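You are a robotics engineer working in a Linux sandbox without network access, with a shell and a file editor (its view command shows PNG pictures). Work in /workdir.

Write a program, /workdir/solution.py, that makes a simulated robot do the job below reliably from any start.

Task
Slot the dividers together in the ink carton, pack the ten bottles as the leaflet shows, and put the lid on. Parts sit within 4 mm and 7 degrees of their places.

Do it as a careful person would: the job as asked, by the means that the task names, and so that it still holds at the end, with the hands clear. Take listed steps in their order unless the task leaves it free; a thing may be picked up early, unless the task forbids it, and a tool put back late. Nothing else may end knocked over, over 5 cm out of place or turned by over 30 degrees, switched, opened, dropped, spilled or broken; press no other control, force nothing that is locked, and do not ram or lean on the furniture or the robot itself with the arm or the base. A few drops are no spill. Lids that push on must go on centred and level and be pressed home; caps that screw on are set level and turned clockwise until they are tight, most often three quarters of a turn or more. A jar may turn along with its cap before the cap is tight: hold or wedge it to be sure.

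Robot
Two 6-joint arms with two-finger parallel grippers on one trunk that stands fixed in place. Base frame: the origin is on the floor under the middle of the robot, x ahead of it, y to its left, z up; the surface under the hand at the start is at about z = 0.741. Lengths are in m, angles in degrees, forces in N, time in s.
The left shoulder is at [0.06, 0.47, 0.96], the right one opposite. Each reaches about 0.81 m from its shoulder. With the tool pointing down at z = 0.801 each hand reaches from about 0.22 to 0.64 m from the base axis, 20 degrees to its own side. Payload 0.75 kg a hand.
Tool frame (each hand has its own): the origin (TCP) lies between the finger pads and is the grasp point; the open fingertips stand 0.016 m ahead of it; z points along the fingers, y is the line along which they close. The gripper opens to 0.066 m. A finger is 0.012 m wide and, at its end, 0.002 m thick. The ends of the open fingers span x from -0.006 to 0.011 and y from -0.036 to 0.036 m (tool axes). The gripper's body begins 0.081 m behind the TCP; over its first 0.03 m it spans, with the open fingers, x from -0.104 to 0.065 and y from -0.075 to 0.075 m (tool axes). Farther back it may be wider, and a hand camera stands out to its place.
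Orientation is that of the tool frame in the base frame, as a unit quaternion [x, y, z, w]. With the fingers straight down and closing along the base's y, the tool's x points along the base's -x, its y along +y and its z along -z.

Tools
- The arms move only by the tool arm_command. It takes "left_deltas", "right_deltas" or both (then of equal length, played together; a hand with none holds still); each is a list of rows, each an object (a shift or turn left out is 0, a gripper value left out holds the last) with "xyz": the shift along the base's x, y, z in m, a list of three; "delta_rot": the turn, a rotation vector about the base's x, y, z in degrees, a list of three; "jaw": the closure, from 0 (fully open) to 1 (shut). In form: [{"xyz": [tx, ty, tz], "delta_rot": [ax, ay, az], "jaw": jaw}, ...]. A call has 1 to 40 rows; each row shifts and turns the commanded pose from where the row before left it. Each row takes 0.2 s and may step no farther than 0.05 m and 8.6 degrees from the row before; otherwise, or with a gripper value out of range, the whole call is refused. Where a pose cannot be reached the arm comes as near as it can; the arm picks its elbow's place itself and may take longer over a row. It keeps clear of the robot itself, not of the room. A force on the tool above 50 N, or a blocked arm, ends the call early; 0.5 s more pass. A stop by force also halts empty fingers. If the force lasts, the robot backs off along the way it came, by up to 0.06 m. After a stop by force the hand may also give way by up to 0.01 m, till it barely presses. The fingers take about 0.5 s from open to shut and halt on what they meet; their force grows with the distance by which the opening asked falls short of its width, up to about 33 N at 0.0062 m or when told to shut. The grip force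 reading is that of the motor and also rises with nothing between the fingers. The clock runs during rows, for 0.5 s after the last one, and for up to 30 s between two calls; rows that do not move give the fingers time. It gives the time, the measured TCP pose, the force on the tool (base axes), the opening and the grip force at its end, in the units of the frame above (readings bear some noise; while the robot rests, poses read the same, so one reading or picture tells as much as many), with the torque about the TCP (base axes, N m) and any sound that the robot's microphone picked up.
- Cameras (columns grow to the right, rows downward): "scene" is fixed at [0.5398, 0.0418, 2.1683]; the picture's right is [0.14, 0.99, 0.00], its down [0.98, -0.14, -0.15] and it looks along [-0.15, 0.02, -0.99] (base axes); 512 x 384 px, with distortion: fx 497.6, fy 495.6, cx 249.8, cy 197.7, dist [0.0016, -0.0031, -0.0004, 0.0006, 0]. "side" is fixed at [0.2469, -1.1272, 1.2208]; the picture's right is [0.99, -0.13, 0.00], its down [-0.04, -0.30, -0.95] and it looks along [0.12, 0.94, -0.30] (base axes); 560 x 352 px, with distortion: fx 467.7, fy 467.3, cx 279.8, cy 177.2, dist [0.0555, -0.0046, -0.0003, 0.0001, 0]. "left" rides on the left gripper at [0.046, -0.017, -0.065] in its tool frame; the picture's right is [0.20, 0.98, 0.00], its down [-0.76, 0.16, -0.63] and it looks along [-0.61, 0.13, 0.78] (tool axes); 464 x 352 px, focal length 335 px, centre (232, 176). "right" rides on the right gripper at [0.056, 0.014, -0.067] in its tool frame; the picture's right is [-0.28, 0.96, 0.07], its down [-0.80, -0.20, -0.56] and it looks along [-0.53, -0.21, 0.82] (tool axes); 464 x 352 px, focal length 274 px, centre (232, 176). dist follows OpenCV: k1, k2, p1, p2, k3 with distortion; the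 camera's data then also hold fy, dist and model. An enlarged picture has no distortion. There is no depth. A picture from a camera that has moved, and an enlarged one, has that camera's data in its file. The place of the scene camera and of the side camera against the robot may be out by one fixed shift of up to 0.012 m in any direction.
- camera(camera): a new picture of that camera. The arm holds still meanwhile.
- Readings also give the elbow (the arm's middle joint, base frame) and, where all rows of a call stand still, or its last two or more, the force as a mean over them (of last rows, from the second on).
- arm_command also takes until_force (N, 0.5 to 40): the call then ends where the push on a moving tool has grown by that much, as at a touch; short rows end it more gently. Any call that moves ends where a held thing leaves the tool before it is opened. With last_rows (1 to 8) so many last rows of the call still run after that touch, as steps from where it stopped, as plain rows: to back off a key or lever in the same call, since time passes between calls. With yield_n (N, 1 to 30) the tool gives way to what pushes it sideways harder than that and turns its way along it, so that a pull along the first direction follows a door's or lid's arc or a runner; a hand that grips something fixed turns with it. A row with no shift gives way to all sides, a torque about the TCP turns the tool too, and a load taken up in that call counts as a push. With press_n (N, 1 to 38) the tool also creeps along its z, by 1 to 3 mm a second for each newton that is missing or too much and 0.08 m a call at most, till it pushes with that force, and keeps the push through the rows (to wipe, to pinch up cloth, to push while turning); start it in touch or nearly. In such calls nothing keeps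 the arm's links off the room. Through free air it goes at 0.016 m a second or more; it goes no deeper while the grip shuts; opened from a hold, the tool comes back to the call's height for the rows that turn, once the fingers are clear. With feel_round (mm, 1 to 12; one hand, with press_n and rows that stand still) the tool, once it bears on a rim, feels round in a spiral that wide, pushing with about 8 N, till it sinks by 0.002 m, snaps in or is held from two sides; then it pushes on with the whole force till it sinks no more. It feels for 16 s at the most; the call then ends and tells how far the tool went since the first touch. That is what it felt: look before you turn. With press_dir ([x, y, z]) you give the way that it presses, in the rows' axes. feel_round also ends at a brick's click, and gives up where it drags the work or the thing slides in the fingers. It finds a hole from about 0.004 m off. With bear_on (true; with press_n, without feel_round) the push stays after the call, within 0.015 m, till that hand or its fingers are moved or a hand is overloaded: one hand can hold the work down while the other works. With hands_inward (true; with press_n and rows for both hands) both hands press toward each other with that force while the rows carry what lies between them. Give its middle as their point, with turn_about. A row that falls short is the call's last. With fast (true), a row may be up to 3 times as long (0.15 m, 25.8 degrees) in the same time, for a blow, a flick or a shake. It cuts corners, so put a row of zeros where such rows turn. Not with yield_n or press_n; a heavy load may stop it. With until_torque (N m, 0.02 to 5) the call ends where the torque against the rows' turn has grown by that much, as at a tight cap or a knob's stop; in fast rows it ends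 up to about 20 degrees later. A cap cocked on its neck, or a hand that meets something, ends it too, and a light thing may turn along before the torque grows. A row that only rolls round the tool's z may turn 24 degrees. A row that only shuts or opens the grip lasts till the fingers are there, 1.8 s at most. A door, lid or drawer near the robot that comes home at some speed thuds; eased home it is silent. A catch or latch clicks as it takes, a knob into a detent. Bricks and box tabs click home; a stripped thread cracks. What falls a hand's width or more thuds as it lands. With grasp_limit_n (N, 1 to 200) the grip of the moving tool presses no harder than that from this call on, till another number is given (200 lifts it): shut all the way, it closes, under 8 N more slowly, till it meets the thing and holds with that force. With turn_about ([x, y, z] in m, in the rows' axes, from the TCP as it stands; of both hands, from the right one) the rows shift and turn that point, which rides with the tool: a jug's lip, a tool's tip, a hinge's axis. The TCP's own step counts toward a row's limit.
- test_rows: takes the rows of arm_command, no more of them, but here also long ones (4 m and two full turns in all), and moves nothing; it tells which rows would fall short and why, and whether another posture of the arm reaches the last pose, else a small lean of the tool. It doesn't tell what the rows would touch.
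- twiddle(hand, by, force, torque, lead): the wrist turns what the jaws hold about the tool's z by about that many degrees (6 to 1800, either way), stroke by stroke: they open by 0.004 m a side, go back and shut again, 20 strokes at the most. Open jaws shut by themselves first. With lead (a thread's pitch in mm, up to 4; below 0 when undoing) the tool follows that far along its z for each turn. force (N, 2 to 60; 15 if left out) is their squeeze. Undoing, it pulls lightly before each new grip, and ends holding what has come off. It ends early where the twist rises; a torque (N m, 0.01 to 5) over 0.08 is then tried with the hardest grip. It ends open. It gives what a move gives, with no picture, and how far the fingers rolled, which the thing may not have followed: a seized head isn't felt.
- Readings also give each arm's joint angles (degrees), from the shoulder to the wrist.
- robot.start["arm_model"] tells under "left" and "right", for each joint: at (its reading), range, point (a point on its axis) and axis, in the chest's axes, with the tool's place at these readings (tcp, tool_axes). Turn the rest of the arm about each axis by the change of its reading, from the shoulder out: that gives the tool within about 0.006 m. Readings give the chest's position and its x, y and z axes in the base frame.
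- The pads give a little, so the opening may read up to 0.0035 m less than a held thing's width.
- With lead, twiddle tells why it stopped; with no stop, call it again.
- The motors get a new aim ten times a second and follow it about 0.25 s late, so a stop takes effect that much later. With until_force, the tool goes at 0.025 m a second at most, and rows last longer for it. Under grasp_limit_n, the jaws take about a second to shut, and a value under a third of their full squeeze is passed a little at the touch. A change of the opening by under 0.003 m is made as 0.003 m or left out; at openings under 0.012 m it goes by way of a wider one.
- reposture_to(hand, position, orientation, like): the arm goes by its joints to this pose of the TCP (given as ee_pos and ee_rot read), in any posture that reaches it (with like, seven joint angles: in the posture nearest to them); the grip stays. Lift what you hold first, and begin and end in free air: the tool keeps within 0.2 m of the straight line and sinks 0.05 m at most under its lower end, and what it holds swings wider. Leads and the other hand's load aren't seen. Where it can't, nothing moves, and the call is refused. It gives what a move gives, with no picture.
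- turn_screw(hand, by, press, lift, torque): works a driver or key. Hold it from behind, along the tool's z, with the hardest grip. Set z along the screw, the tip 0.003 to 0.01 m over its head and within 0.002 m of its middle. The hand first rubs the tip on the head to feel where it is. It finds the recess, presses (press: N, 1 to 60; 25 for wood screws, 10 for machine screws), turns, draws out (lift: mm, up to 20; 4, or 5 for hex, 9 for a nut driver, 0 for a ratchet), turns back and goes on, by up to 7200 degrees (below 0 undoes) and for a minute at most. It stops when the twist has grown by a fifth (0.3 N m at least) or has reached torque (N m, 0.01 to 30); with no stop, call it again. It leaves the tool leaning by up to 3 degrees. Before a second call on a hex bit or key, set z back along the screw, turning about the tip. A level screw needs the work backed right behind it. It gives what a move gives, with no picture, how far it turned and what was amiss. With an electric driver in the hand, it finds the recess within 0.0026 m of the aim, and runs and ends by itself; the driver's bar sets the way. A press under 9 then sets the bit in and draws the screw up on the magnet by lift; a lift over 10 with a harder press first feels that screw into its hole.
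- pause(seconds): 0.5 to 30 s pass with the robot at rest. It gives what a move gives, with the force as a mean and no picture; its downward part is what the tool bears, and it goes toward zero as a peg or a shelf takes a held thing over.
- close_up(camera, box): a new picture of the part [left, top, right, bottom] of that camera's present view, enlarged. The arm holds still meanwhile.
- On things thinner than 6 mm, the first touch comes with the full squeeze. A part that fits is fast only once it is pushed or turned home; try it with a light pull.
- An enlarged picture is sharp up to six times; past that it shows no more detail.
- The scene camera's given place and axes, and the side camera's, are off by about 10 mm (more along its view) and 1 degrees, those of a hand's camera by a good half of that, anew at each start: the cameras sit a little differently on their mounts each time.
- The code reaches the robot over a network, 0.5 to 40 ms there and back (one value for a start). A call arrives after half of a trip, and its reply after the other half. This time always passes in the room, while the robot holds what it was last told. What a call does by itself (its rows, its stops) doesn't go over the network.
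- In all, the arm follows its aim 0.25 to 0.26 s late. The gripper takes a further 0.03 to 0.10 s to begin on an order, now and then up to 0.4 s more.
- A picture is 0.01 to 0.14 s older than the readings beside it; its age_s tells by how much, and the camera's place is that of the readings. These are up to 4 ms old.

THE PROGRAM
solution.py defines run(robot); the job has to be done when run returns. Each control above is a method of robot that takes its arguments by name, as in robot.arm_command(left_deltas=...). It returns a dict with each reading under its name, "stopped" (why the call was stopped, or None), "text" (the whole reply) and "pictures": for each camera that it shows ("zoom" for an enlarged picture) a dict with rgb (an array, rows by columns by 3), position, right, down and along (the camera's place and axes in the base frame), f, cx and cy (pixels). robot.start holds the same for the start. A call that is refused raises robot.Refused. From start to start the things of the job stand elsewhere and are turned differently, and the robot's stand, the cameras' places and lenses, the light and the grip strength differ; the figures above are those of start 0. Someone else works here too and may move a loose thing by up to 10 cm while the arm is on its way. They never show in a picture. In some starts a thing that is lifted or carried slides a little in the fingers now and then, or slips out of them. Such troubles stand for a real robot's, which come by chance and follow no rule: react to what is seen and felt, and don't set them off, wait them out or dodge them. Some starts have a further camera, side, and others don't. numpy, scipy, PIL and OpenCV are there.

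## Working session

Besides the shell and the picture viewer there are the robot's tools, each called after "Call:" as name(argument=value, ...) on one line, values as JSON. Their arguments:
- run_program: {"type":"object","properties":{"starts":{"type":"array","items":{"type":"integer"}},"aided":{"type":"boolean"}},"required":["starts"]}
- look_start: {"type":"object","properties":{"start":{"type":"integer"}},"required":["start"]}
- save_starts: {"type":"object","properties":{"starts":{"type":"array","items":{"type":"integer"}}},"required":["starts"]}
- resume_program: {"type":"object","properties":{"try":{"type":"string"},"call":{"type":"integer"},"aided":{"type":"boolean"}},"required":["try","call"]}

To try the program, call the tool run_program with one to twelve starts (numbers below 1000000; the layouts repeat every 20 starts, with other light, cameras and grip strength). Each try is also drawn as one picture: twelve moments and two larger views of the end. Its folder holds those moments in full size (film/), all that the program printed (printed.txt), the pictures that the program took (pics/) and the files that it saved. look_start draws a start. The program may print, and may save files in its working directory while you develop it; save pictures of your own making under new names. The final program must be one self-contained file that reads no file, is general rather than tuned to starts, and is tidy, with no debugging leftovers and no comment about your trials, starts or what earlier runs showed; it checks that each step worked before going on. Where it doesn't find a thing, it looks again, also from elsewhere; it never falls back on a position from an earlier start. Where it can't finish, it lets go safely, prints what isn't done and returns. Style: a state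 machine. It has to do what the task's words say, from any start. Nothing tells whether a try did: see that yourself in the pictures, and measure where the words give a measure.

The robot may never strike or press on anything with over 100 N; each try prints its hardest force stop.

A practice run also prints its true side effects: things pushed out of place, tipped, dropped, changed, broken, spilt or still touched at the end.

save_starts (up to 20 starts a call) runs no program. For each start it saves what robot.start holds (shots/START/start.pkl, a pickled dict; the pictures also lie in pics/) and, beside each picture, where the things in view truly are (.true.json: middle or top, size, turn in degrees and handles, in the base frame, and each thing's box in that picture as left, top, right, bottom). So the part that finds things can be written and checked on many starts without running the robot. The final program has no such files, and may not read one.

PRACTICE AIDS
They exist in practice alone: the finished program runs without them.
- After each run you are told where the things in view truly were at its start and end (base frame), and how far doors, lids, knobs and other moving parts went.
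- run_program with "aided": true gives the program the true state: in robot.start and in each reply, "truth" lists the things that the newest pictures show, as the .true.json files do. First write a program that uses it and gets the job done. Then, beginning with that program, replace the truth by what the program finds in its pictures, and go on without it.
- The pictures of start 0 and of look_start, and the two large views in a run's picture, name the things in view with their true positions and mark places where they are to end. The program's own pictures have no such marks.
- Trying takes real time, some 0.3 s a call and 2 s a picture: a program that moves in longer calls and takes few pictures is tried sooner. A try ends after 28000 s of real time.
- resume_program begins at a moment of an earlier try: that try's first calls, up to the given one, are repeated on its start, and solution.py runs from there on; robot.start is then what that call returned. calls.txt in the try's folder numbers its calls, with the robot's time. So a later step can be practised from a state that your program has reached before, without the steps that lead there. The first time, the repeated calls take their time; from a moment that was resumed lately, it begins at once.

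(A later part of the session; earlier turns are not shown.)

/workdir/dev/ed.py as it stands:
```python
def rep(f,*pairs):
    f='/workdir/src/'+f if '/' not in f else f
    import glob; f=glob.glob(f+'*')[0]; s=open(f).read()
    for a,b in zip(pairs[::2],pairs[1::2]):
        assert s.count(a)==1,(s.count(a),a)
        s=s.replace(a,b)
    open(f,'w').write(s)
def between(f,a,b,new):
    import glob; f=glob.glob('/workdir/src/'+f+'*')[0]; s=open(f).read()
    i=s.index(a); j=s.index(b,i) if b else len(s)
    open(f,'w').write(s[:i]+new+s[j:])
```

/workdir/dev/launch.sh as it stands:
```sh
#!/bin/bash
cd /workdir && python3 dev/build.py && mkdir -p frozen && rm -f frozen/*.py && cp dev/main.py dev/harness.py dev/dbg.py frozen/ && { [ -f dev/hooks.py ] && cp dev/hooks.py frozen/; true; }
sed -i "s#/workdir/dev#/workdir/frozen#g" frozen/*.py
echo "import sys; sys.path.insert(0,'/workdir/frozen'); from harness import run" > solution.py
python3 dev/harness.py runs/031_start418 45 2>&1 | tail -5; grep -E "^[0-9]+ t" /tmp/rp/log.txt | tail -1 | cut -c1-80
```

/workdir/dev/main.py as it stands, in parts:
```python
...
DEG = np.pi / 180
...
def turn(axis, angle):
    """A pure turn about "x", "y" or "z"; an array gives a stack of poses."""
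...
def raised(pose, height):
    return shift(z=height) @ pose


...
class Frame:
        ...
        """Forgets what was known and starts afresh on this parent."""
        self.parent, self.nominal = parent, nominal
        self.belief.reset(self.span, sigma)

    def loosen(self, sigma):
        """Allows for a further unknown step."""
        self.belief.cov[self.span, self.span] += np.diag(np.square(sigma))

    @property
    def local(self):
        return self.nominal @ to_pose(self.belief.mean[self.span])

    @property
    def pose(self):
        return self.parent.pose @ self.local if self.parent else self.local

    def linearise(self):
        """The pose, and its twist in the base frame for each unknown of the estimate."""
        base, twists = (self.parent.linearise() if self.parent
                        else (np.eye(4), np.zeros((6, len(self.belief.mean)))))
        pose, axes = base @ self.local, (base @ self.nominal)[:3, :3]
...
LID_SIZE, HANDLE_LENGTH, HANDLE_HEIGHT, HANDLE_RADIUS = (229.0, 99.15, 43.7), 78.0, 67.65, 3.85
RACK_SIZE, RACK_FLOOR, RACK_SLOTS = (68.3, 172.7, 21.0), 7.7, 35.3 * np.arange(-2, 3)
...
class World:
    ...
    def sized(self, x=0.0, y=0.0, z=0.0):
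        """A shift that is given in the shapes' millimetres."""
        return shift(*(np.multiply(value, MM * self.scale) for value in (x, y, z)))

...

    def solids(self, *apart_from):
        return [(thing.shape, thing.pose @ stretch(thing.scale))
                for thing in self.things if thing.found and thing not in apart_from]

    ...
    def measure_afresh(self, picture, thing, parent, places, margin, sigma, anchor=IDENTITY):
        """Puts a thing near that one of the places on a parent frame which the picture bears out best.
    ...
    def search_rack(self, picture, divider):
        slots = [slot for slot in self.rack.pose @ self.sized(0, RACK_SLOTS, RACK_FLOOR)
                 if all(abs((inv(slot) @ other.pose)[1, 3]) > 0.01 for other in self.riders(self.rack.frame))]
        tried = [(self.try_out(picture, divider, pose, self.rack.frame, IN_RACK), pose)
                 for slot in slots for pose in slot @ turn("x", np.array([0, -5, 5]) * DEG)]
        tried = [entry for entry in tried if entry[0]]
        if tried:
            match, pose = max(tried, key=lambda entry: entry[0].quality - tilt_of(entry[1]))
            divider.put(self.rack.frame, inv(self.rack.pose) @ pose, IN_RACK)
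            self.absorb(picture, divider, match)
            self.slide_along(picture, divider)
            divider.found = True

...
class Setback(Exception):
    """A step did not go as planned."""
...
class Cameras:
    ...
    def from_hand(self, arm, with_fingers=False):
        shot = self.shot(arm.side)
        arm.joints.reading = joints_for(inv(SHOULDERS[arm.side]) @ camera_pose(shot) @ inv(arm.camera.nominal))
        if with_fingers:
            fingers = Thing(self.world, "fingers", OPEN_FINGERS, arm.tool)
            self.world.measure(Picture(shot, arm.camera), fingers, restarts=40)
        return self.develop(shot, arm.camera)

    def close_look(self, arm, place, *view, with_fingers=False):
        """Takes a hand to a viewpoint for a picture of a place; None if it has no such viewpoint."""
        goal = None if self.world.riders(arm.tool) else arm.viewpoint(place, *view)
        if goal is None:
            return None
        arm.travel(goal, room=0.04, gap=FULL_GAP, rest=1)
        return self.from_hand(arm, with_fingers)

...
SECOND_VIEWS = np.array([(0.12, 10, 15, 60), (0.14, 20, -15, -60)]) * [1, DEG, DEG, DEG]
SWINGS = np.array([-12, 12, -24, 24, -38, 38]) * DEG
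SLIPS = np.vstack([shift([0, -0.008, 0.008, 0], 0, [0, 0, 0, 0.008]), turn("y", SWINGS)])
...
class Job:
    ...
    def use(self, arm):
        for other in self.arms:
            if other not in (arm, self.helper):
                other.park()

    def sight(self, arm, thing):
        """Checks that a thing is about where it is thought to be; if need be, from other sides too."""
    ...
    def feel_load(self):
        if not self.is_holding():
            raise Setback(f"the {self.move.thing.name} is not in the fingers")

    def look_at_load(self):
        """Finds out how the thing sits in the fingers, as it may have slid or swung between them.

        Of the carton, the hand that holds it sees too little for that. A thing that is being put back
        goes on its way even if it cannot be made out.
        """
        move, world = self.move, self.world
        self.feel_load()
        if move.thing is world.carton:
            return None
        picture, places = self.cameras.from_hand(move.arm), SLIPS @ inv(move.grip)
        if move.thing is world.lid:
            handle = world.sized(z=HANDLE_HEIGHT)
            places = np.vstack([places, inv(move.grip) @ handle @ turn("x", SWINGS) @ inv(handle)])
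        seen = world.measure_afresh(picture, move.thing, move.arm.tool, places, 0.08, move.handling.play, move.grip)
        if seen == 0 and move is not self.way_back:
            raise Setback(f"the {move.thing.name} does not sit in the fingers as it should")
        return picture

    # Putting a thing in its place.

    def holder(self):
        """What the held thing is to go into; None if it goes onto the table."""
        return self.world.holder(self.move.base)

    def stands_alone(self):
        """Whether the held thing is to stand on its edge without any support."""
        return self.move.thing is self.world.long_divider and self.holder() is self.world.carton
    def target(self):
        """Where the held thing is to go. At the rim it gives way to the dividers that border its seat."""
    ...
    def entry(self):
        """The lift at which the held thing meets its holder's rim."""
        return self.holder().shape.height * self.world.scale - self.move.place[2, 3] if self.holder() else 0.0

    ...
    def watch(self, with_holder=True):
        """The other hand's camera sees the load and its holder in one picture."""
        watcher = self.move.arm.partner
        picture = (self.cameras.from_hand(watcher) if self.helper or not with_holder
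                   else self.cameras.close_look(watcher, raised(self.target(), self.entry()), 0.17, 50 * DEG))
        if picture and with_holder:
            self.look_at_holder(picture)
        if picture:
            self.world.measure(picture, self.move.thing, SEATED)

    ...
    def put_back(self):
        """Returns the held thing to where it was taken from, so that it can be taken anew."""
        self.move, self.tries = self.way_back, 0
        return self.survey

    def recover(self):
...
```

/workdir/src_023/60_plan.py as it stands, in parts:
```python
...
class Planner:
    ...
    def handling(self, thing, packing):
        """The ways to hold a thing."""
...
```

View /workdir/v/m.png

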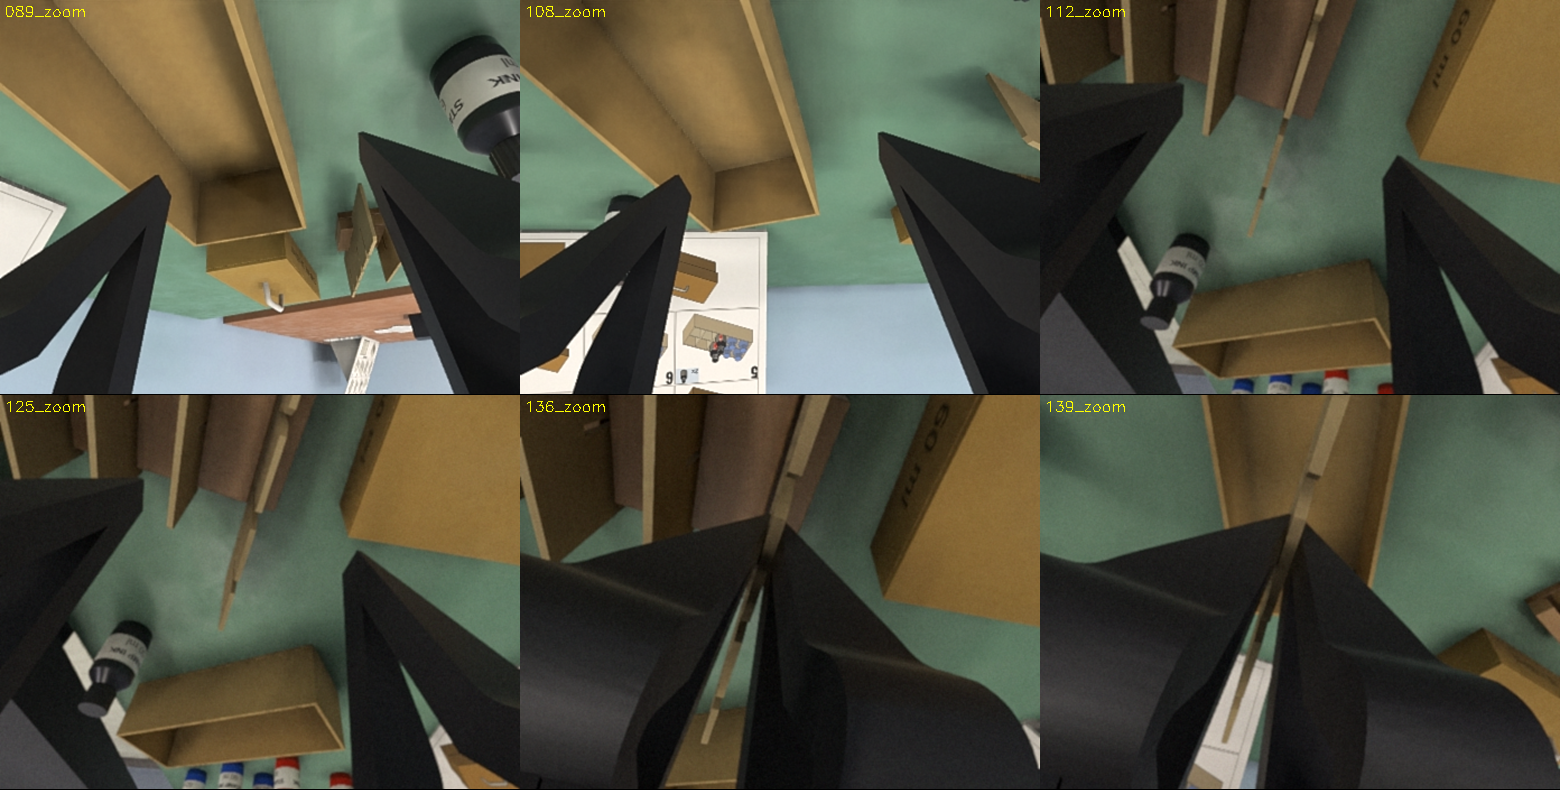

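```bash
cd /workdir && export OMP_NUM_THREADS=1 && dev/launch.sh | tail -2; cat src/30_vision.py
```

```text
2303 lines
44 t128 INSPECT>grasp 


# -------------------------------------------------------------------------------------- vision

RANDOM = np.random.default_rng(0)
HALF_HIDDEN_MATCH, SURE_MATCH = 0.36, 0.58
GOOD_RESEMBLANCE = 0.3
COLOURS = INKS + ("white", "brown", "table")

Guess = namedtuple("Guess", "resemblance pose scale")
Match = namedtuple("Match", "pose scale info pull quality")


def tone_of(rgb):
    return np.log(rgb + 6)


def rate_colours(tone, table):
    """How surely pixels have each of the COLOURS, given their tone and that of the table."""
    red, green, blue = np.moveaxis(tone - table, -1, 0)
    redness, blueness = tone[..., 0] - tone[..., 1], tone[..., 2] - tone[..., 1]
    warmth = redness - blueness
    is_grey = ramp(np.abs(warmth), 0.42, 0.28)
    is_red = ramp(redness + 0.5 * np.minimum(blueness, 0), 0.3, 0.5)
    is_blue = ramp(blueness, 0.2, 0.35) * ramp(warmth, -0.25, -0.45)
    is_black = is_grey * ramp(red - green, 0.05, 0.13) * ramp(green, 0.3, 0.05)
    is_white = is_grey * ramp(red - green, 0.04, 0.1) * ramp(np.minimum(red, blue + 0.1), 0.1, 0.25)
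    is_brown = (ramp(red - green, 0.15, 0.3) * ramp(warmth, 0.1, 0.25)
                * (1 - is_red) * (1 - is_white * ramp(green, 0.2, 0.4)))
    is_table = ramp(red - green, 0.13, 0.06) * ramp(np.abs(blue - green), 0.2, 0.1) * ramp(green, -1.2, -0.8)
    return np.stack([is_red, is_blue, is_black, is_white, is_brown, is_table], axis=-1)


class Picture:
    """An undistorted picture, the camera's frame, and which pixels the robot leaves clear."""

    def __init__(self, shot, frame):
        self.frame, self.f = frame, shot["f"]
        self.centre = np.array([shot["cx"], shot["cy"]]) - 0.5
        self.rgb = cv2.GaussianBlur(np.asarray(shot["rgb"], np.float32), (0, 0), 0.6)
        self.clear = np.pad(np.ones(np.subtract(self.rgb.shape[:2], 6), np.uint8), 3)
        self.ratings = None

    def project(self, points):
        """Pixels of points that are given in the camera's frame."""
        return self.centre + self.f * points[..., :2] / np.maximum(points[..., 2:], 1e-4)

    def lookup(self, layer, pixels):
        column, row = np.moveaxis(np.rint(pixels).astype(int), -1, 0)
        return layer[row.clip(0, layer.shape[0] - 1), column.clip(0, layer.shape[1] - 1)]

    def cover(self, points, margin):
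        """Marks the convex hull of these points of the base frame as hidden."""
        points = carry(inv(self.frame.pose), points)
        points = (points[points[:, 2] > 2 * MM, None] + margin * radials(6)).reshape(-1, 3)
        if len(points):
            cv2.fillConvexPoly(self.clear, cv2.convexHull(self.project(points).astype(np.int32)), 0)

    def classify(self, table_height):
        """Rates each pixel for each colour of the job, taking the table's own colour as the reference."""
        smooth = cv2.GaussianBlur(self.rgb, (0, 0), 0.8)
        spots = np.column_stack(grid(np.arange(0.3, 0.6, 0.01), np.arange(-0.55, 0.6, 0.01), table_height))
        pixels = self.project(carry(inv(self.frame.pose), spots))
        samples = self.lookup(smooth, pixels)[self.lookup(self.clear, pixels) > 0]
        tones = tone_of(samples if len(samples) >= 50 else smooth[self.clear > 0][::20])
        greenness = tones[:, 1] - tones[:, 0]
        table = np.median(tones[greenness >= np.median(greenness)], axis=0)
        self.ratings = piecemeal(lambda rgb: np.uint8(255 * rate_colours(tone_of(rgb), table)), smooth, 50)
        self.ratings[self.clear == 0] = round(255 * 0.3)

    def rating(self, colour, points):
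        """How surely points that are given in the camera's frame have this colour."""
        return self.lookup(self.ratings[..., COLOURS.index(colour)], self.project(points)) / 255

    def resemblance(self, shape, poses):
        """How well the colours speak for the shape at each of these poses; 1 at best."""
        poses, total = inv(self.frame.pose) @ poses, 0
        for colour, weight, pairs in shape.probes:
            seen = [self.rating(colour, carry(poses, points)) for points in pairs]
            total = total + weight * np.minimum(*seen).mean(axis=-1)
        return total

    def edges_across(self, pixels, normals, signs, reach):
        """The clearest edges within reach along each normal: their offsets and strengths (n, k)."""
        steps = np.arange(-reach - 1, reach + 1.5, 0.5)
        strip = 0
        for aside in (-1.2, 0, 1.2):
            spots = (pixels + aside * normals[:, ::-1] * [1, -1])[:, None] + steps[:, None] * normals[:, None]
            strip = strip + cv2.remap(self.rgb, spots.astype(np.float32), None, cv2.INTER_CUBIC) / 3
        slope = strip[:, 2:] - strip[:, :-2]
        size = norm(slope, axis=2)
        before, here, after = size[:, :-2], size[:, 1:-1], size[:, 2:]
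        contrast = here / (strip[:, 2:-2].mean(axis=2) + 40)
        strength = contrast ** 2 / (contrast ** 2 + 0.04 ** 2) * (here > before) * (here >= after)
        strength *= np.where(slope[:, 1:-1] @ [1, -0.4, 0] * signs[:, None] < 0, 0.3, 1)
        strength *= self.lookup(self.clear, spots[:, 2:-2])
        strength *= np.sqrt(here / (cv2.dilate(here, np.ones((1, 13), np.uint8)) + 1e-6))
        offsets = steps[2:-2] + 0.25 * (before - after) / np.minimum(before - 2 * here + after, -1e-6)
        best = np.argsort(-strength, axis=1)[:, :3 + reach // 5]
        return np.take_along_axis(offsets, best, 1).clip(-99, 99), np.take_along_axis(strength, best, 1)


class Outline:
    """The edge points of a shape that a picture should show, and how they move with the shape."""

    def __init__(self, picture, shape, pose, scale, others):
        camera = picture.frame.pose
        seen = inv(camera) @ pose
        points, tangent, face, other_face, lit, radius = np.split(shape.edges, [3, 6, 9, 12, 13], axis=1)
        to_eye = inv(seen)[:3, 3] / scale - points
        across = np.cross(tangent, to_eye)
        nearness = radius / np.maximum(norm(across, axis=1, keepdims=True), 1e-6)
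        points = points + radius * (np.sqrt(np.maximum(1 - nearness ** 2, 0)) * unit(across)
                                    + nearness * np.cross(unit(across), tangent))
        facing = np.maximum(np.sum(face * to_eye, axis=1), np.sum(other_face * to_eye, axis=1))
        spots = carry(seen, scale * points)
        keep = np.flatnonzero((facing > 0) & (np.abs(nearness[:, 0]) < 0.8) & (spots[:, 2] > 0.02)
                              & (norm(across, axis=1) > 0.2 * norm(to_eye, axis=1))
                              & (picture.lookup(picture.clear, picture.project(spots)) > 0))
        keep = keep[~hidden_by([], shape.drums, inv(seen)[:3, 3] / scale, points[keep], -0.3 * MM)]
        for other_shape, other_pose in others:
            if len(keep):
                back = inv(other_pose)
                keep = keep[~hidden_by(other_shape.boxes, other_shape.drums, (back @ camera)[:3, 3],
                                       carry(back @ pose, scale * points[keep]), 1.2 * MM)]
        points, spots, turned = points[keep], spots[keep], seen[:3, :3]
        self.pixels = picture.project(spots)
        self.per_metre = picture.f / spots[:, 2]
        plane = np.cross(spots, tangent[keep] @ turned.T)
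        plane /= np.maximum(norm(plane[:, :2], axis=1, keepdims=True), 1e-12)
        self.normals = plane[:, :2]
        gradient = self.per_metre[:, None] * plane @ turned
        self.jacobian = np.column_stack([gradient, np.cross(scale * points, gradient),
                                         np.sum(points * gradient, axis=1)])
        self.signs = (-np.sign(np.sum(gradient * other_face[keep], axis=1)) * lit[keep, 0]
                      * (np.sum(face * to_eye, axis=1)[keep] > 0))


def closest_edges(offsets, strengths, expected, width):
    """For each outline point, the offset of the edge that suits it best, and how well it does."""
    suits = strengths * np.exp(-0.5 * ((offsets - expected[:, None]) / width[:, None]) ** 2)
    rows, best = np.arange(len(suits)), suits.argmax(axis=1)
    return offsets[rows, best], suits[rows, best]


def quality_of(outline, suits):
    """How well the edges suit on the whole. Fitting sides do not make up for missing ends."""
    directions = unit(outline.jacobian[:, :2]) ** 2
    by_direction = (suits @ directions + 10 * suits.mean()) / (directions.sum(axis=0) + 10)
    return min(suits.mean(), by_direction.min() + 0.2)


def anneal(score, count, first=600, later=150, rounds=9):
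    """Maximises score(guesses, width) over vectors of standard normal unknowns, coarse to fine."""
    guesses = np.vstack([np.zeros(count), 1.2 * RANDOM.standard_normal((first, count))])
    for width in 0.5 * 0.65 ** np.arange(rounds):
        elite = guesses[np.argsort(-score(guesses, width))[:12]]
        parents = elite[RANDOM.integers(12, size=(3, later))]
        guesses = np.vstack([elite, parents[0] + 0.5 * (parents[1] - parents[2])
                             + 0.6 * width * RANDOM.standard_normal((later, count))])
    return elite[0]


def match_outline(picture, shape, pose, scale, cov, others):
    """Fits a shape to a picture's edges; cov is the doubt about its pose (as own step) and scale.

    Returns a Match, or None if too little of the shape is in view.
    """
    root, guess = root_of(cov), np.zeros(7)
    for first in (True, False, False):
        step = root @ guess
        outline = Outline(picture, shape, pose @ to_pose(step), scale + step[6], others)
        count = len(outline.pixels)
        if count < 25:
            return None
        moves = outline.jacobian @ root
        doubt = norm(moves, axis=1)
        noise = np.hypot(0.35, 0.15 * MM * outline.per_metre)
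        reach = int(np.clip(3 * np.percentile(doubt, 90), 4, 50)) if first else 5
        offsets, strengths = picture.edges_across(outline.pixels, outline.normals, outline.signs, reach)
        offsets += (moves @ guess)[:, None]
        if first:
            few = slice(None, None, 1 + count // 160)

            def score(guesses, width):
                miss = offsets[few] - (guesses @ moves[few].T)[..., None]
                suits = strengths[few] / (1 + (miss / np.hypot(2 * noise, 0.5 * width * doubt)[few, None]) ** 2)
                return suits.max(axis=2).mean(axis=1) - 0.004 * np.sum(guesses ** 2, axis=1)

            guess = anneal(score, 7, *((600, 150) if reach > 5 else (60, 30, 4)))
        for width in (4, 3, 2, 2):
            found, suits = closest_edges(offsets, strengths, moves @ guess, width * noise)
            weights = suits / noise ** 2 / (2 + count / 30)
            guess = np.linalg.solve(moves.T * weights @ moves + np.eye(7), moves.T @ (weights * found))
    weighted = outline.jacobian.T * weights
    step = root @ guess
    return Match(pose @ to_pose(step), scale + step[6], weighted @ outline.jacobian,
                 weighted @ (found - moves @ guess), quality_of(outline, suits))


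def likely_poses(picture, shape, table, scale, yaws, count, scale_doubt=0.0):
    """The most promising distinct Guesses at where on the table a shape stands, best first."""
    pitch = 0.006 if len(yaws) == 1 else 0.015
    places = table @ shift(*grid(np.arange(0.12, 0.92, pitch), np.arange(-0.8, 0.85, pitch)))
    colour, _, pairs = shape.probes[0]
    seen = inv(picture.frame.pose) @ places
    shares = piecemeal(lambda part: np.mean(picture.rating(colour, carry(part, pairs[1, ::3])) > 0.5, 1), seen, 4000)
    places = places[shares > 0.1]
    if not len(places):
        return []
    scores = np.array([picture.resemblance(shape, places @ turn("z", yaw) @ stretch(scale)) for yaw in yaws])
    poses, scores = places @ turn("z", yaws[scores.argmax(axis=0)]), scores.max(axis=0)
    sigma, found = np.array([pitch, pitch, 6 * DEG * (len(yaws) > 1), scale_doubt]), []
    while len(found) < count and scores.max() > 0.1:
        seed = poses[scores.argmax()]

        def guess(unknowns):
            x, y, yaw, growth = (unknowns * sigma).T
            pose = seed @ shift(x, y) @ turn("z", yaw)
            return Guess(picture.resemblance(shape, pose @ stretch(scale + growth)), pose, scale + growth)

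        found.append(guess(anneal(lambda unknowns, _: guess(unknowns).resemblance, 4, 300, 100, 7)))
        scores[norm(poses[:, :2, 3] - seed[:2, 3], axis=1) < 4.5 * pitch] = 0
    return sorted(found, key=lambda entry: -entry.resemblance)


def stitch(whole, tiles):
    """One large shot out of enlarged tiles, each brought to the brightness of the whole view."""
    zoom = tiles[0]["f"] / whole["f"]
    rough = cv2.resize(np.uint8(whole["rgb"]), None, fx=zoom, fy=zoom)
    large = {"rgb": rough.copy(), "f": tiles[0]["f"], "cx": zoom * whole["cx"], "cy": zoom * whole["cy"]}
    for tile in tiles:
        k, rgb = large["f"] / tile["f"], np.uint8(tile["rgb"])
        warp = np.array([[k, 0, large["cx"] - 0.5 - k * (tile["cx"] - 0.5)],
                         [0, k, large["cy"] - 0.5 - k * (tile["cy"] - 0.5)]])
        inner = np.pad(np.ones(np.subtract(rgb.shape[:2], 4), np.uint8), 2)
        inside = cv2.warpAffine(inner, warp, rough.shape[1::-1], flags=cv2.INTER_NEAREST) > 0
        pixels = cv2.warpAffine(rgb, warp, rough.shape[1::-1], flags=cv2.INTER_CUBIC)[inside]
        large["rgb"][inside] = np.rint(pixels * rough[inside].mean(axis=0) / pixels.mean(axis=0)).clip(max=255)
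    return large
```

Call:
run_program(starts=[833], aided=true)

```text
start 833: the program ran to its end; ended at 1484 s after 858 calls; force stops 0; side effects: none; picture: runs/047_start833/film.png
truly, at the start (base frame, m): ink carton middle [0.392, 0.036, 0.78], turned -97.0 degrees; long divider middle [0.337, 0.302, 0.785], turned 78.0 degrees; short divider middle [0.197, 0.332, 0.785], turned 78.0 degrees; short divider middle [0.232, 0.325, 0.785], turned 78.0 degrees; short divider middle [0.267, 0.317, 0.785], turned 78.0 degrees; short divider middle [0.302, 0.31, 0.785], turned 78.0 degrees; ink bottle middle [0.351, -0.208, 0.791], turned 98.0 degrees; ink bottle middle [0.366, -0.4, 0.791], turned -11.0 degrees; ink bottle middle [0.54, -0.043, 0.791], turned -41.0 degrees; ink bottle middle [0.436, -0.159, 0.791], turned 4.0 degrees; ink bottle middle [0.463, -0.324, 0.791], turned 136.0 degrees; ink bottle middle [0.287, -0.267, 0.791], turned -45.0 degrees; ink bottle middle [0.407, -0.246, 0.791], turned -79.0 degrees; ink bottle middle [0.264, -0.008, 0.791], turned 32.0 degrees; ink bottle middle [0.455, -0.556, 0.791], turned 171.0 degrees; ink bottle middle [0.532, -0.204, 0.791], turned -142.0 degrees
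truly, at the end (base frame, m): ink carton middle [0.327, 0.02, 0.78], turned -150.0 degrees; long divider middle [0.401, 0.273, 0.788], turned 91.0 degrees; short divider middle [0.234, 0.28, 0.785], turned 78.0 degrees; short divider middle [0.266, 0.257, 0.784], turned 76.0 degrees; short divider middle [0.304, 0.264, 0.785], turned 78.0 degrees; short divider middle [0.335, 0.243, 0.784], turned 78.0 degrees; ink bottle middle [0.351, -0.208, 0.791], turned 98.0 degrees; ink bottle middle [0.366, -0.4, 0.791], turned -11.0 degrees; ink bottle middle [0.54, -0.043, 0.791], turned -41.0 degrees; ink bottle middle [0.436, -0.159, 0.791], turned 4.0 degrees; ink bottle middle [0.463, -0.324, 0.791], turned 136.0 degrees; ink bottle middle [0.287, -0.267, 0.791], turned -45.0 degrees; ink bottle middle [0.407, -0.246, 0.791], turned -79.0 degrees; ink bottle middle [0.243, 0.126, 0.791], turned 32.0 degrees; ink bottle middle [0.455, -0.556, 0.791], turned 171.0 degrees; ink bottle middle [0.532, -0.204, 0.791], turned -142.0 degrees
113 Setback: the long divider does not sit in the fingers as it should.
127 Setback: the long divider does not sit in the fingers as it should.
141 Setback: the long divider does not sit in the fingers as it should.
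313 Setback: the long divider does not go in.
481 Setback: the long divider does not go in.
662 Setback: the long divider does not sit in the fingers as it should.
760 Setback: the long divider does not sit in the fingers as it should.
774 Setback: the long divider does not sit in the fingers as it should.
788 Setback: the long divider does not sit in the fingers as it should.
829 Setback: the long divider does not sit in the fingers as it should.
856 Not done, not in place: long divider, short divider, short divider, short divider, short divider, blue bottle, blue bottle, red bottle, red bottle, blue bottle, blue bottle, red bottle, red bottle, black bottle, black bottle, lid.
packed 0 cpu 101
```

```bash
cd /workdir/dev && export OMP_NUM_THREADS=1 && python3 lg.py 047_start833 85 200 'mv|bottle|short' | cut -c1-170 | head -70; python3 show.py 047_start833 88 100 110 113; sed -n 108,140p ../src/20_shapes.py
```

```text
see 85 carton q0.88 n408 [0.9 0 0.1 0 0 0] sd [0.4 0.1 0.2 0.1 0.1 0.1]
85 t202 VERIFY>choose est [-1.2 -0.2 0 0 0 0.2]
85 t202 CHOOSE>inspect left long divider cost 0.8 at [338.1 301.9] -> seat [0 0 0] q [-58.1 44.3 70.8 -2 65.9 -86.1] tilt 0
see 88 rack q0.75 n63 [-0.3 -0.3 0 0 0 -0.1] sd [0.2 0.1 0.3 0.1 0.1 0.2]
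see 88 long divider q0.69 n403 [0.2 -1 0 -1.1 0 0.2] sd [0.2 0.2 0.3 0.2 0.1 0.1]
see 88 long divider q0.70 n345 [0 -0.3 0 -0.2 0 0] sd [0.3 0.2 0.4 0.2 0.2 0.1]
88 t214 INSPECT>pull_rack
98 t227 PULL_RACK>choose
98 t227 CHOOSE>inspect left long divider cost 0.8 at [360.3 295.8] -> seat [0 0 0] q [-58.1 44.2 70.8 -2 65.8 -86.1] tilt 0
see 100 rack q0.78 n55 [0.1 11.3 0 0 0 0.7] sd [0.2 0.1 0.3 0.1 0.1 0.2]
see 100 long divider q0.42 n410 [0 0 0 0 0 0] sd [0.4 0.2 0.4 0.2 0.2 0.3] FAIL
see 102 rack q0.61 n84 [0.1 0 0 0 0 0] sd [0.1 1.5 0.3 0.1 0.1 0.2]
see 102 long divider q0.74 n506 [0 -11.1 0.1 1.3 -0.1 -0.1] sd [0.3 0.3 0.5 0.3 0.3 0.1]
see 102 long divider q0.74 n442 [0 0 0 0 0 0] sd [0.2 0.3 0.4 0.2 0.2 0.1]
102 t231 INSPECT>grasp
108 t239 GRASP>take_up
see 110 rack q0.79 n33 [0.2 -3.2 0 0 0 -0.3] sd [0.3 0.1 0.3 0.1 0.1 0.3]
111 t241 TAKE_UP>carry
112 t246 CARRY>align
see 113 long divider q0.33 n150 [0 0 0 0 0 0] sd [8.5 0.3 5 0.3 8 0.3] FAIL
PRINT 113 Setback: the long divider does not sit in the fingers as it should.
114 t248 RECOVER>survey
see 125 carton q0.83 n701 [0.4 -0.3 0 0 0 0] sd [0.2 0.1 0.7 0 0 0.1]
see 125 lid q0.92 n584 [0.1 -0.1 0 0 0 0] sd [0.3 0.2 0.7 0.1 0 0.1]
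see 125 rack q0.78 n278 [-0.1 0.1 0 0 0 0.6] sd [0.3 0.2 0.7 0.1 0 0.1]
125 t254 SURVEY>seek missing [] ['blue', 'black', 'red']
125 t254 SEEK>carry
126 t261 CARRY>align
see 127 long divider q0.33 n148 [0 0 0 0 0 0] sd [8.5 0.3 5 0.3 8 0.3] FAIL
PRINT 127 Setback: the long divider does not sit in the fingers as it should.
128 t263 RECOVER>survey
see 139 carton q0.83 n701 [0 0 0 0 0 0] sd [0.2 0.1 0.7 0 0 0.1]
see 139 lid q0.91 n584 [0 0 0 0 0 0] sd [0.3 0.2 0.7 0.1 0 0.1]
see 139 rack q0.78 n280 [0 0 0 0 0 0] sd [0.3 0.2 0.7 0 0 0.1]
139 t269 SURVEY>seek missing [] ['blue', 'black', 'red']
139 t269 SEEK>carry
140 t276 CARRY>align
see 141 long divider q0.33 n148 [0 0 0 0 0 0] sd [8.5 0.3 5 0.3 8 0.3] FAIL
PRINT 141 Setback: the long divider does not sit in the fingers as it should.
142 t278 RECOVER>put_back
142 t278 PUT_BACK>survey
see 153 carton q0.83 n701 [0 0 0 0 0 0] sd [0.2 0.1 0.7 0 0 0.1]
see 153 lid q0.91 n584 [0 0 0 0 0 0] sd [0.3 0.2 0.7 0 0 0.1]
see 153 rack q0.78 n279 [0 0 0 0 0 0] sd [0.3 0.2 0.7 0 0 0.1]
153 t284 SURVEY>seek missing [] ['blue', 'black', 'red']
153 t284 SEEK>carry
154 t290 CARRY>align
see 155 long divider q0.61 n164 [0 -0.2 1.1 -0.2 0 0.1] sd [0.7 0.1 0.7 0.1 0.4 0.1]
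see 158 long divider q0.60 n123 [0.5 -0.1 -0.5 -0.1 -0.4 0] sd [0.7 0.1 0.7 0.1 0.4 0.1]
see 158 rack q0.84 n35 [0 0 0 0 0 -0.4] sd [0.3 0.1 0.3 0.1 0.1 0.3]
161 t296 ALIGN>lower est [-0.4 -0.3 18.1 -0.4 0.2 -0.1]
165 t305 LOWER>back_off est [-1.2 -3.8 12.6 -1 0.2 0]
166 t306 BACK_OFF>carry
167 t308 CARRY>align
see 168 long divider q0.56 n171 [-0.6 -0.5 0.7 -0.5 0.2 0] sd [0.6 0.1 0.7 0.2 0.3 0.1]
see 171 long divider q0.60 n122 [0.8 0.4 -0.7 0.4 -0.4 0] sd [0.6 0.1 0.7 0.1 0.3 0.1]
177 t316 ALIGN>lower est [0.4 0.1 19.5 0.2 -0.1 0]
181 t324 LOWER>back_off est [-0.9 -5.2 12.4 -1.2 0.1 -0.5]
182 t326 BACK_OFF>carry
183 t327 CARRY>align
see 184 long divider q0.59 n163 [0 0.3 0.3 0.3 -0.2 0] sd [0.7 0.1 0.7 0.1 0.4 0.1]
see 187 long divider q0.55 n131 [4.3 -0.1 1 0 1.9 0.2] sd [0.7 0.1 0.8 0.1 0.4 0.1]
see 189 rack q0.66 n162 [-3.4 -4.4 -0.1 0 0 0.9] sd [0.7 0.3 0.4 0.1 0.1 0.3]
see 189 long divider q0.63 n453 [-1.1 -1.5 2.1 0.3 -1.3 -0.3] sd [1 0.3 0.6 0.3 0.3 0.1]
197 t352 ALIGN>lower est [-0.3 -0.7 18.9 0 0 0]
    see 88 rack q0.75 n63 [-0.3 -0.3 0 0 0 -0.1] sd [0.2 0.1 0.3 0.1 0.1 0.2] 
    see 88 long divider q0.69 n403 [0.2 -1 0 -1.1 0 0.2] sd [0.2 0.2 0.3 0.2 0.1 0.1] 
    see 88 short divider q0.87 n44 [0.2 0.1 0 0.3 0 -0.5] sd [0.4 0.4 0.4 0.5 0.2 0.5] 
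    see 88 short divider q0.89 n128 [-0.3 0.5 0.1 0.5 0 0] sd [0.3 0.3 0.3 0.3 0.2 0.2] 
    see 88 short divider q0.90 n37 [0 0.1 0 0.1 0 0] sd [0.6 0.5 0.3 0.5 0.2 0.4] 
    see 88 long divider q0.70 n347 [0 -0.3 0 -0.2 0 0] sd [0.3 0.2 0.4 0.2 0.2 0.1] 
    see 100 rack q0.78 n55 [0.1 11.3 0 0 0 0.7] sd [0.2 0.1 0.3 0.1 0.1 0.2] 
    see 100 long divider q0.59 n419 [-1.4 -11.4 -0.2 1.1 -0.5 -0.3] sd [0.4 0.2 0.5 0.2 0.3 0.1] 
    see 100 short divider q0.88 n129 [-1.6 1.7 0.1 14.2 0 -0.1] sd [0.5 0.3 0.5 0.3 0.4 0.2] 
    see 100 short divider q0.86 n46 [1.4 -1 0 11.3 0 -0.1] sd [2 1.1 0.6 1.1 0.5 0.5] 
    see 100 long divider q0.71 n349 [1.5 -0.2 0.2 -0.2 0.1 -0.1] sd [0.3 0.2 0.4 0.2 0.2 0.1] 
    see 110 rack q0.79 n33 [0.2 -3.2 0 0 0 -0.3] sd [0.3 0.1 0.3 0.1 0.1 0.3] 
113 Setback: the long divider does not sit in the fingers as it should.
    see 113 long divider q0.33 n151 [0 0 0 0 0 0] sd [8.5 0.3 5 0.3 8 0.3] FAIL


def carton_shape():
    shape = block_shape(CARTON_SIZE, 0.5, WALL)
    shape.add_probes("white", -2, np.linspace((0, -35, CARTON_SIZE[2]), (0, 35, CARTON_SIZE[2]), 15))
    return shape


def divider_shape(length, slots):
    """A card with cut corners; slots are those that open upward."""
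    shape, end, top, cut = Shape(0.5 if len(slots) else 0.56), length / 2, CARD_HEIGHT, CHAMFER
    outline = [(cut - end, 0), (-end, cut), (-end, top - cut), (cut - end, top)]
    for x in sorted(slots):
        outline += [(x - 5, top), (x - 2, top - 5), (x - 2, top / 2),
                    (x + 2, top / 2), (x + 2, top - 5), (x + 5, top)]
    outline += [(end - cut, top), (end, top - cut), (end, cut), (end - cut, 0), (cut - end, 0)]
    corners = np.insert(np.array(outline, float), 1, 0, axis=1)
    normals = unit(np.cross(np.diff(corners, axis=0), NORTH))
    half = NORTH * CARD_THICKNESS / 2
    for k, (a, b) in enumerate(itertools.pairwise(corners)):
        for side in (-1, 1):
            shape.add_line(a + side * half, b + side * half, normals[k], side * NORTH,
                           pitch=1.5, lit=normals[k][2] > 0.6)
        tells_length = abs(a[0]) == end - cut and a[2] == top
        shape.add_line(a - half / 2, a + half / 2, normals[k], normals[k - 1], pitch=0.16 if tells_length else 0.7)
    shape.add_box(-end * EAST - half, end * EAST + half + top * UP)
    return shape


def full_rack_shape():
    """The rack with the upper edge of a card over each slot."""
    shape = block_shape(RACK_SIZE, 0.45)
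    for slot, side in itertools.product(RACK_SLOTS, (-1, 1)):
```

View /workdir/v/m.png

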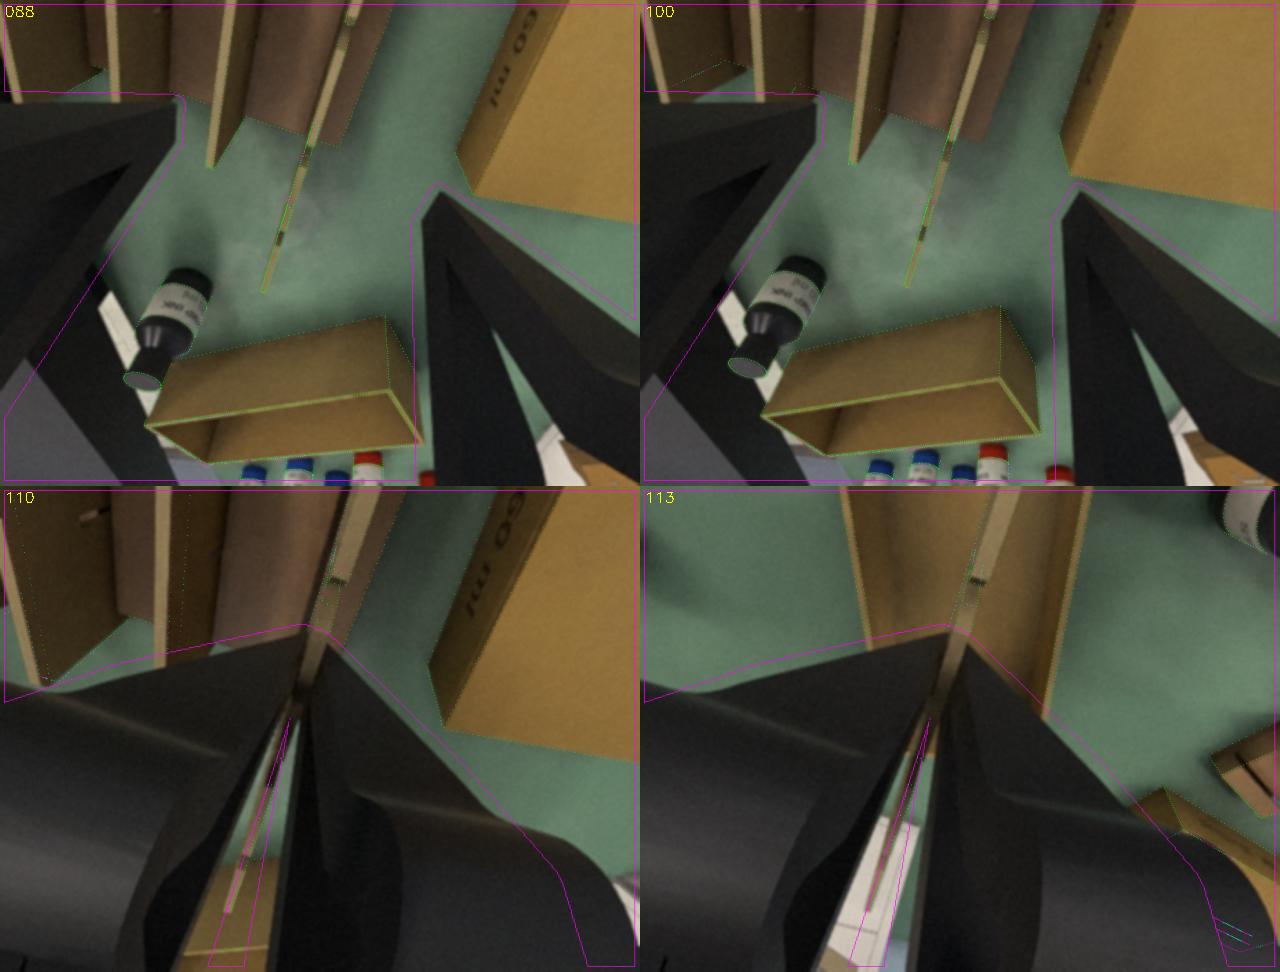

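```bash
cd /workdir/dev && export OMP_NUM_THREADS=1 && cat qs.py | head -30; cat hooks_putback.py; python3 - <<'E'
from ed import *
between('70','    def look_at_load(self):','    # Putting a thing in its place.','''    def side_look(self, place):
        """A picture of a place by the hand that is not at work; None if it cannot get there."""
        watcher = self.move.arm.partner
        return self.cameras.from_hand(watcher) if self.helper else self.cameras.close_look(watcher, place, *SIDE_VIEW)

    def fit_load(self, picture):
        """Measures how the thing sits in the fingers, as it may have slid or swung between them."""
        move, world, places = self.move, self.world, SLIPS @ inv(self.move.grip)
        if move.thing is world.lid:
            handle = world.sized(z=HANDLE_HEIGHT)
            places = np.vstack([places, inv(move.grip) @ handle @ turn("x", SWINGS) @ inv(handle)])
        return world.measure_afresh(picture, move.thing, move.arm.tool, places, 0.08, move.handling.play, move.grip)

    def look_at_load(self):
        """Checks the load by sight. Where it does not stand out against what is under it, the other hand looks.

        Of the carton, the hand that holds it sees too little. A thing that is being put back goes on
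        its way even if it cannot be made out.
        """
        move = self.move
        self.feel_load()
        if move.thing is self.world.carton:
            return None
        picture = self.cameras.from_hand(move.arm)
        if self.fit_load(picture) == 0 and move is not self.way_back:
            second = self.side_look(raised(move.thing.pose, 0.03))
            if not (second and self.fit_load(second)):
                raise Setback(f"the {move.thing.name} does not sit in the fingers as it should")
            self.use(move.arm)
        return picture

''')
rep('70','''        watcher = self.move.arm.partner
        picture = (self.cameras.from_hand(watcher) if self.helper or not with_holder
                   else self.cameras.close_look(watcher, raised(self.target(), self.entry()), 0.17, 50 * DEG))
''','''        picture = (self.side_look(raised(self.target(), self.entry())) if with_holder
                   else self.cameras.from_hand(self.move.arm.partner))
''','SWINGS = np','SIDE_VIEW = (0.17, 50 * DEG)\nSWINGS = np')
E
./launch.sh | tail -2; ls ../runs/047_start833/ck | sort -n | sed -n 14,30p
```

```text
import glob,re,sys,collections,numpy as np
Q=collections.defaultdict(list)
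for a in sys.argv[1:]:
  for d in glob.glob('/workdir/runs/'+a+'*'):
    pend=[]; cur=''
    for l in open(d+'/log.txt'):
        m=re.match(r'\s*see (\d+) (.*) q(\S+) n(\d+)',l)
        if m: pend.append((m[2],float(m[3]),int(m[4]),d[-3:]+':'+m[1]))
        m=re.match(r'\d+ t\d+ ([A-Z_]+)>',l)
        if m:
            for n,q,c,w in pend:
                if m[1]!='CALIBRATE': Q[(re.sub('(red|blue|black) ','',n),m[1], 'own' if n==cur else '')].append((q,c,w))
            pend=[]
            m=re.search(r'>(inspect|steady) \w+ (.*) cost',l)
            if m: cur=m[2]
for k in sorted(Q):
    v=sorted(Q[k]); q=np.array([x[0] for x in v])
    if len(v)>=5: print('%-32s %4d'%(' '.join(k),len(v)),(100*np.percentile(q,[0,1,5,25,50,75])).astype(int),' '.join('%s(%.0f,n%d)'%(w,100*q,c) for q,c,w in v[:3]))
from dbg import *
def hook(job,P):
    old_choose=Job.choose; old_align=Job.align; old_seek=Job.seek
    def choose(s):
        w=s.world
        if not s.carton_placed: return old_choose(s)
        s.k=getattr(s,'k',0)+1; s.tries=s.detours=0
        parts=[d for d in w.dividers if d.found]
        if s.k>20 or len(parts)<5: return s.finish
        d=parts[s.k%len(parts)]; s.left_end=1
        seats=s.steps()[0 if d is w.long_divider else 1][1]
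        s.move=s.planner.best_move(d,w.carton.frame,seats)
        P('PICK',s.robot.n,s.k,d.name,bool(s.move))
        return s.inspect if s.move else s.choose
    def align(s):
        w=s.world; d=s.move.thing
        if s.move.seat is None: return old_align(s)
        s.look_at_load(); s.put_back()
        return s.carry
    def seek(s):
        if s.carton_placed and not all(d.found for d in s.world.dividers): return s.give_up
        return old_seek(s)
    Job.choose,Job.align,Job.seek=choose,align,seek
2315 lines
44 t128 INSPECT>grasp 
075_189.3_carry.pkl
076_191.8_align.pkl
079_196.0_lower.pkl
081_197.7_release.pkl
084_202.3_verify.pkl
085_202.3_choose.pkl
088_214.5_pull_rack.pkl
098_227.1_choose.pkl
102_231.1_grasp.pkl
108_238.9_take_up.pkl
111_241.4_carry.pkl
112_246.4_align.pkl
113_246.4_recover.pkl
114_247.8_survey.pkl
125_254.2_seek.pkl
126_261.4_align.pkl
127_261.4_recover.pkl
```

```bash
cd /workdir/dev && export OMP_NUM_THREADS=1 && python3 - <<'E'
from ed import *
rep('70','''        self.move, self.tries = self.way_back, 0
        return self.survey
''','''        back = self.way_back
        if back.base is self.world.rack.frame:
            slot = min(self.world.rack_slots, key=lambda slot: abs((slot - back.place)[1, 3]))
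            back = back._replace(place=slot @ back.symmetry)
        self.move, self.way_back, self.tries = back, back, 0
        return self.survey
''')
rep('40','''    def solids(self, *apart_from):''','''    @property
    def rack_slots(self):
        return self.sized(0, RACK_SLOTS, RACK_FLOOR)

    def solids(self, *apart_from):''','self.rack.pose @ self.sized(0, RACK_SLOTS, RACK_FLOOR)','self.rack.pose @ self.rack_slots')
E
./launch.sh | tail -2; python3 qs.py 045 04[1-4] 03[6-9]
```

```text
2323 lines
44 t128 INSPECT>grasp Traceback (most recent call last):
  File "/workdir/dev/qs.py", line 6, in <module>
    for l in open(d+'/log.txt'):
             ~~~~^^^^^^^^^^^^^^
FileNotFoundError: [Errno 2] No such file or directory: '/workdir/runs/044_start806/log.txt'
```

Call:
resume_program(try="runs/047_start833", call=112, aided=true)

```text
start 833: the program ran to its end; ended at 916 s after 490 calls; force stops 0; side effects: none; picture: runs/048_start833/film.png
truly, at the start (base frame, m): ink carton middle [0.392, 0.036, 0.78], turned -97.0 degrees; long divider middle [0.337, 0.302, 0.785], turned 78.0 degrees; short divider middle [0.197, 0.332, 0.785], turned 78.0 degrees; short divider middle [0.232, 0.325, 0.785], turned 78.0 degrees; short divider middle [0.267, 0.317, 0.785], turned 78.0 degrees; short divider middle [0.302, 0.31, 0.785], turned 78.0 degrees; ink bottle middle [0.351, -0.208, 0.791], turned 98.0 degrees; ink bottle middle [0.366, -0.4, 0.791], turned -11.0 degrees; ink bottle middle [0.54, -0.043, 0.791], turned -41.0 degrees; ink bottle middle [0.436, -0.159, 0.791], turned 4.0 degrees; ink bottle middle [0.463, -0.324, 0.791], turned 136.0 degrees; ink bottle middle [0.287, -0.267, 0.791], turned -45.0 degrees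; ink bottle middle [0.407, -0.246, 0.791], turned -79.0 degrees; ink bottle middle [0.264, -0.008, 0.791], turned 32.0 degrees; ink bottle middle [0.455, -0.556, 0.791], turned 171.0 degrees; ink bottle middle [0.532, -0.204, 0.791], turned -142.0 degrees
truly, at the end (base frame, m): ink carton middle [0.328, 0.019, 0.78], turned -150.0 degrees; long divider middle [0.329, 0.019, 0.781], turned -149.0 degrees; short divider middle [0.348, 0.03, 0.781], turned 119.0 degrees; short divider middle [0.31, 0.008, 0.781], turned 120.0 degrees; short divider middle [0.272, -0.014, 0.781], turned 120.0 degrees; short divider middle [0.385, 0.053, 0.781], turned 121.0 degrees; ink bottle middle [0.394, 0.082, 0.795], turned -171.0 degrees; ink bottle middle [0.377, 0.02, 0.795], turned 52.0 degrees; ink bottle middle [0.317, 0.039, 0.795], turned -1.0 degrees; ink bottle middle [0.278, 0.017, 0.795], turned 25.0 degrees; ink bottle middle [0.301, -0.021, 0.795], turned -174.0 degrees; ink bottle middle [0.354, 0.06, 0.795], turned -4.0 degrees; ink bottle middle [0.414, 0.044, 0.795], turned -18.0 degrees; ink bottle middle [0.338, 0.001, 0.795], turned -18.0 degrees; ink bottle middle [0.263, -0.045, 0.795], turned -109.0 degrees; ink bottle middle [0.242, -0.007, 0.795], turned -102.0 degrees
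resumed /workdir/runs/047_start833/ck/112_246.4_align.pkl
602 The carton is packed and its lid is on.
packed 16 cpu 53
```

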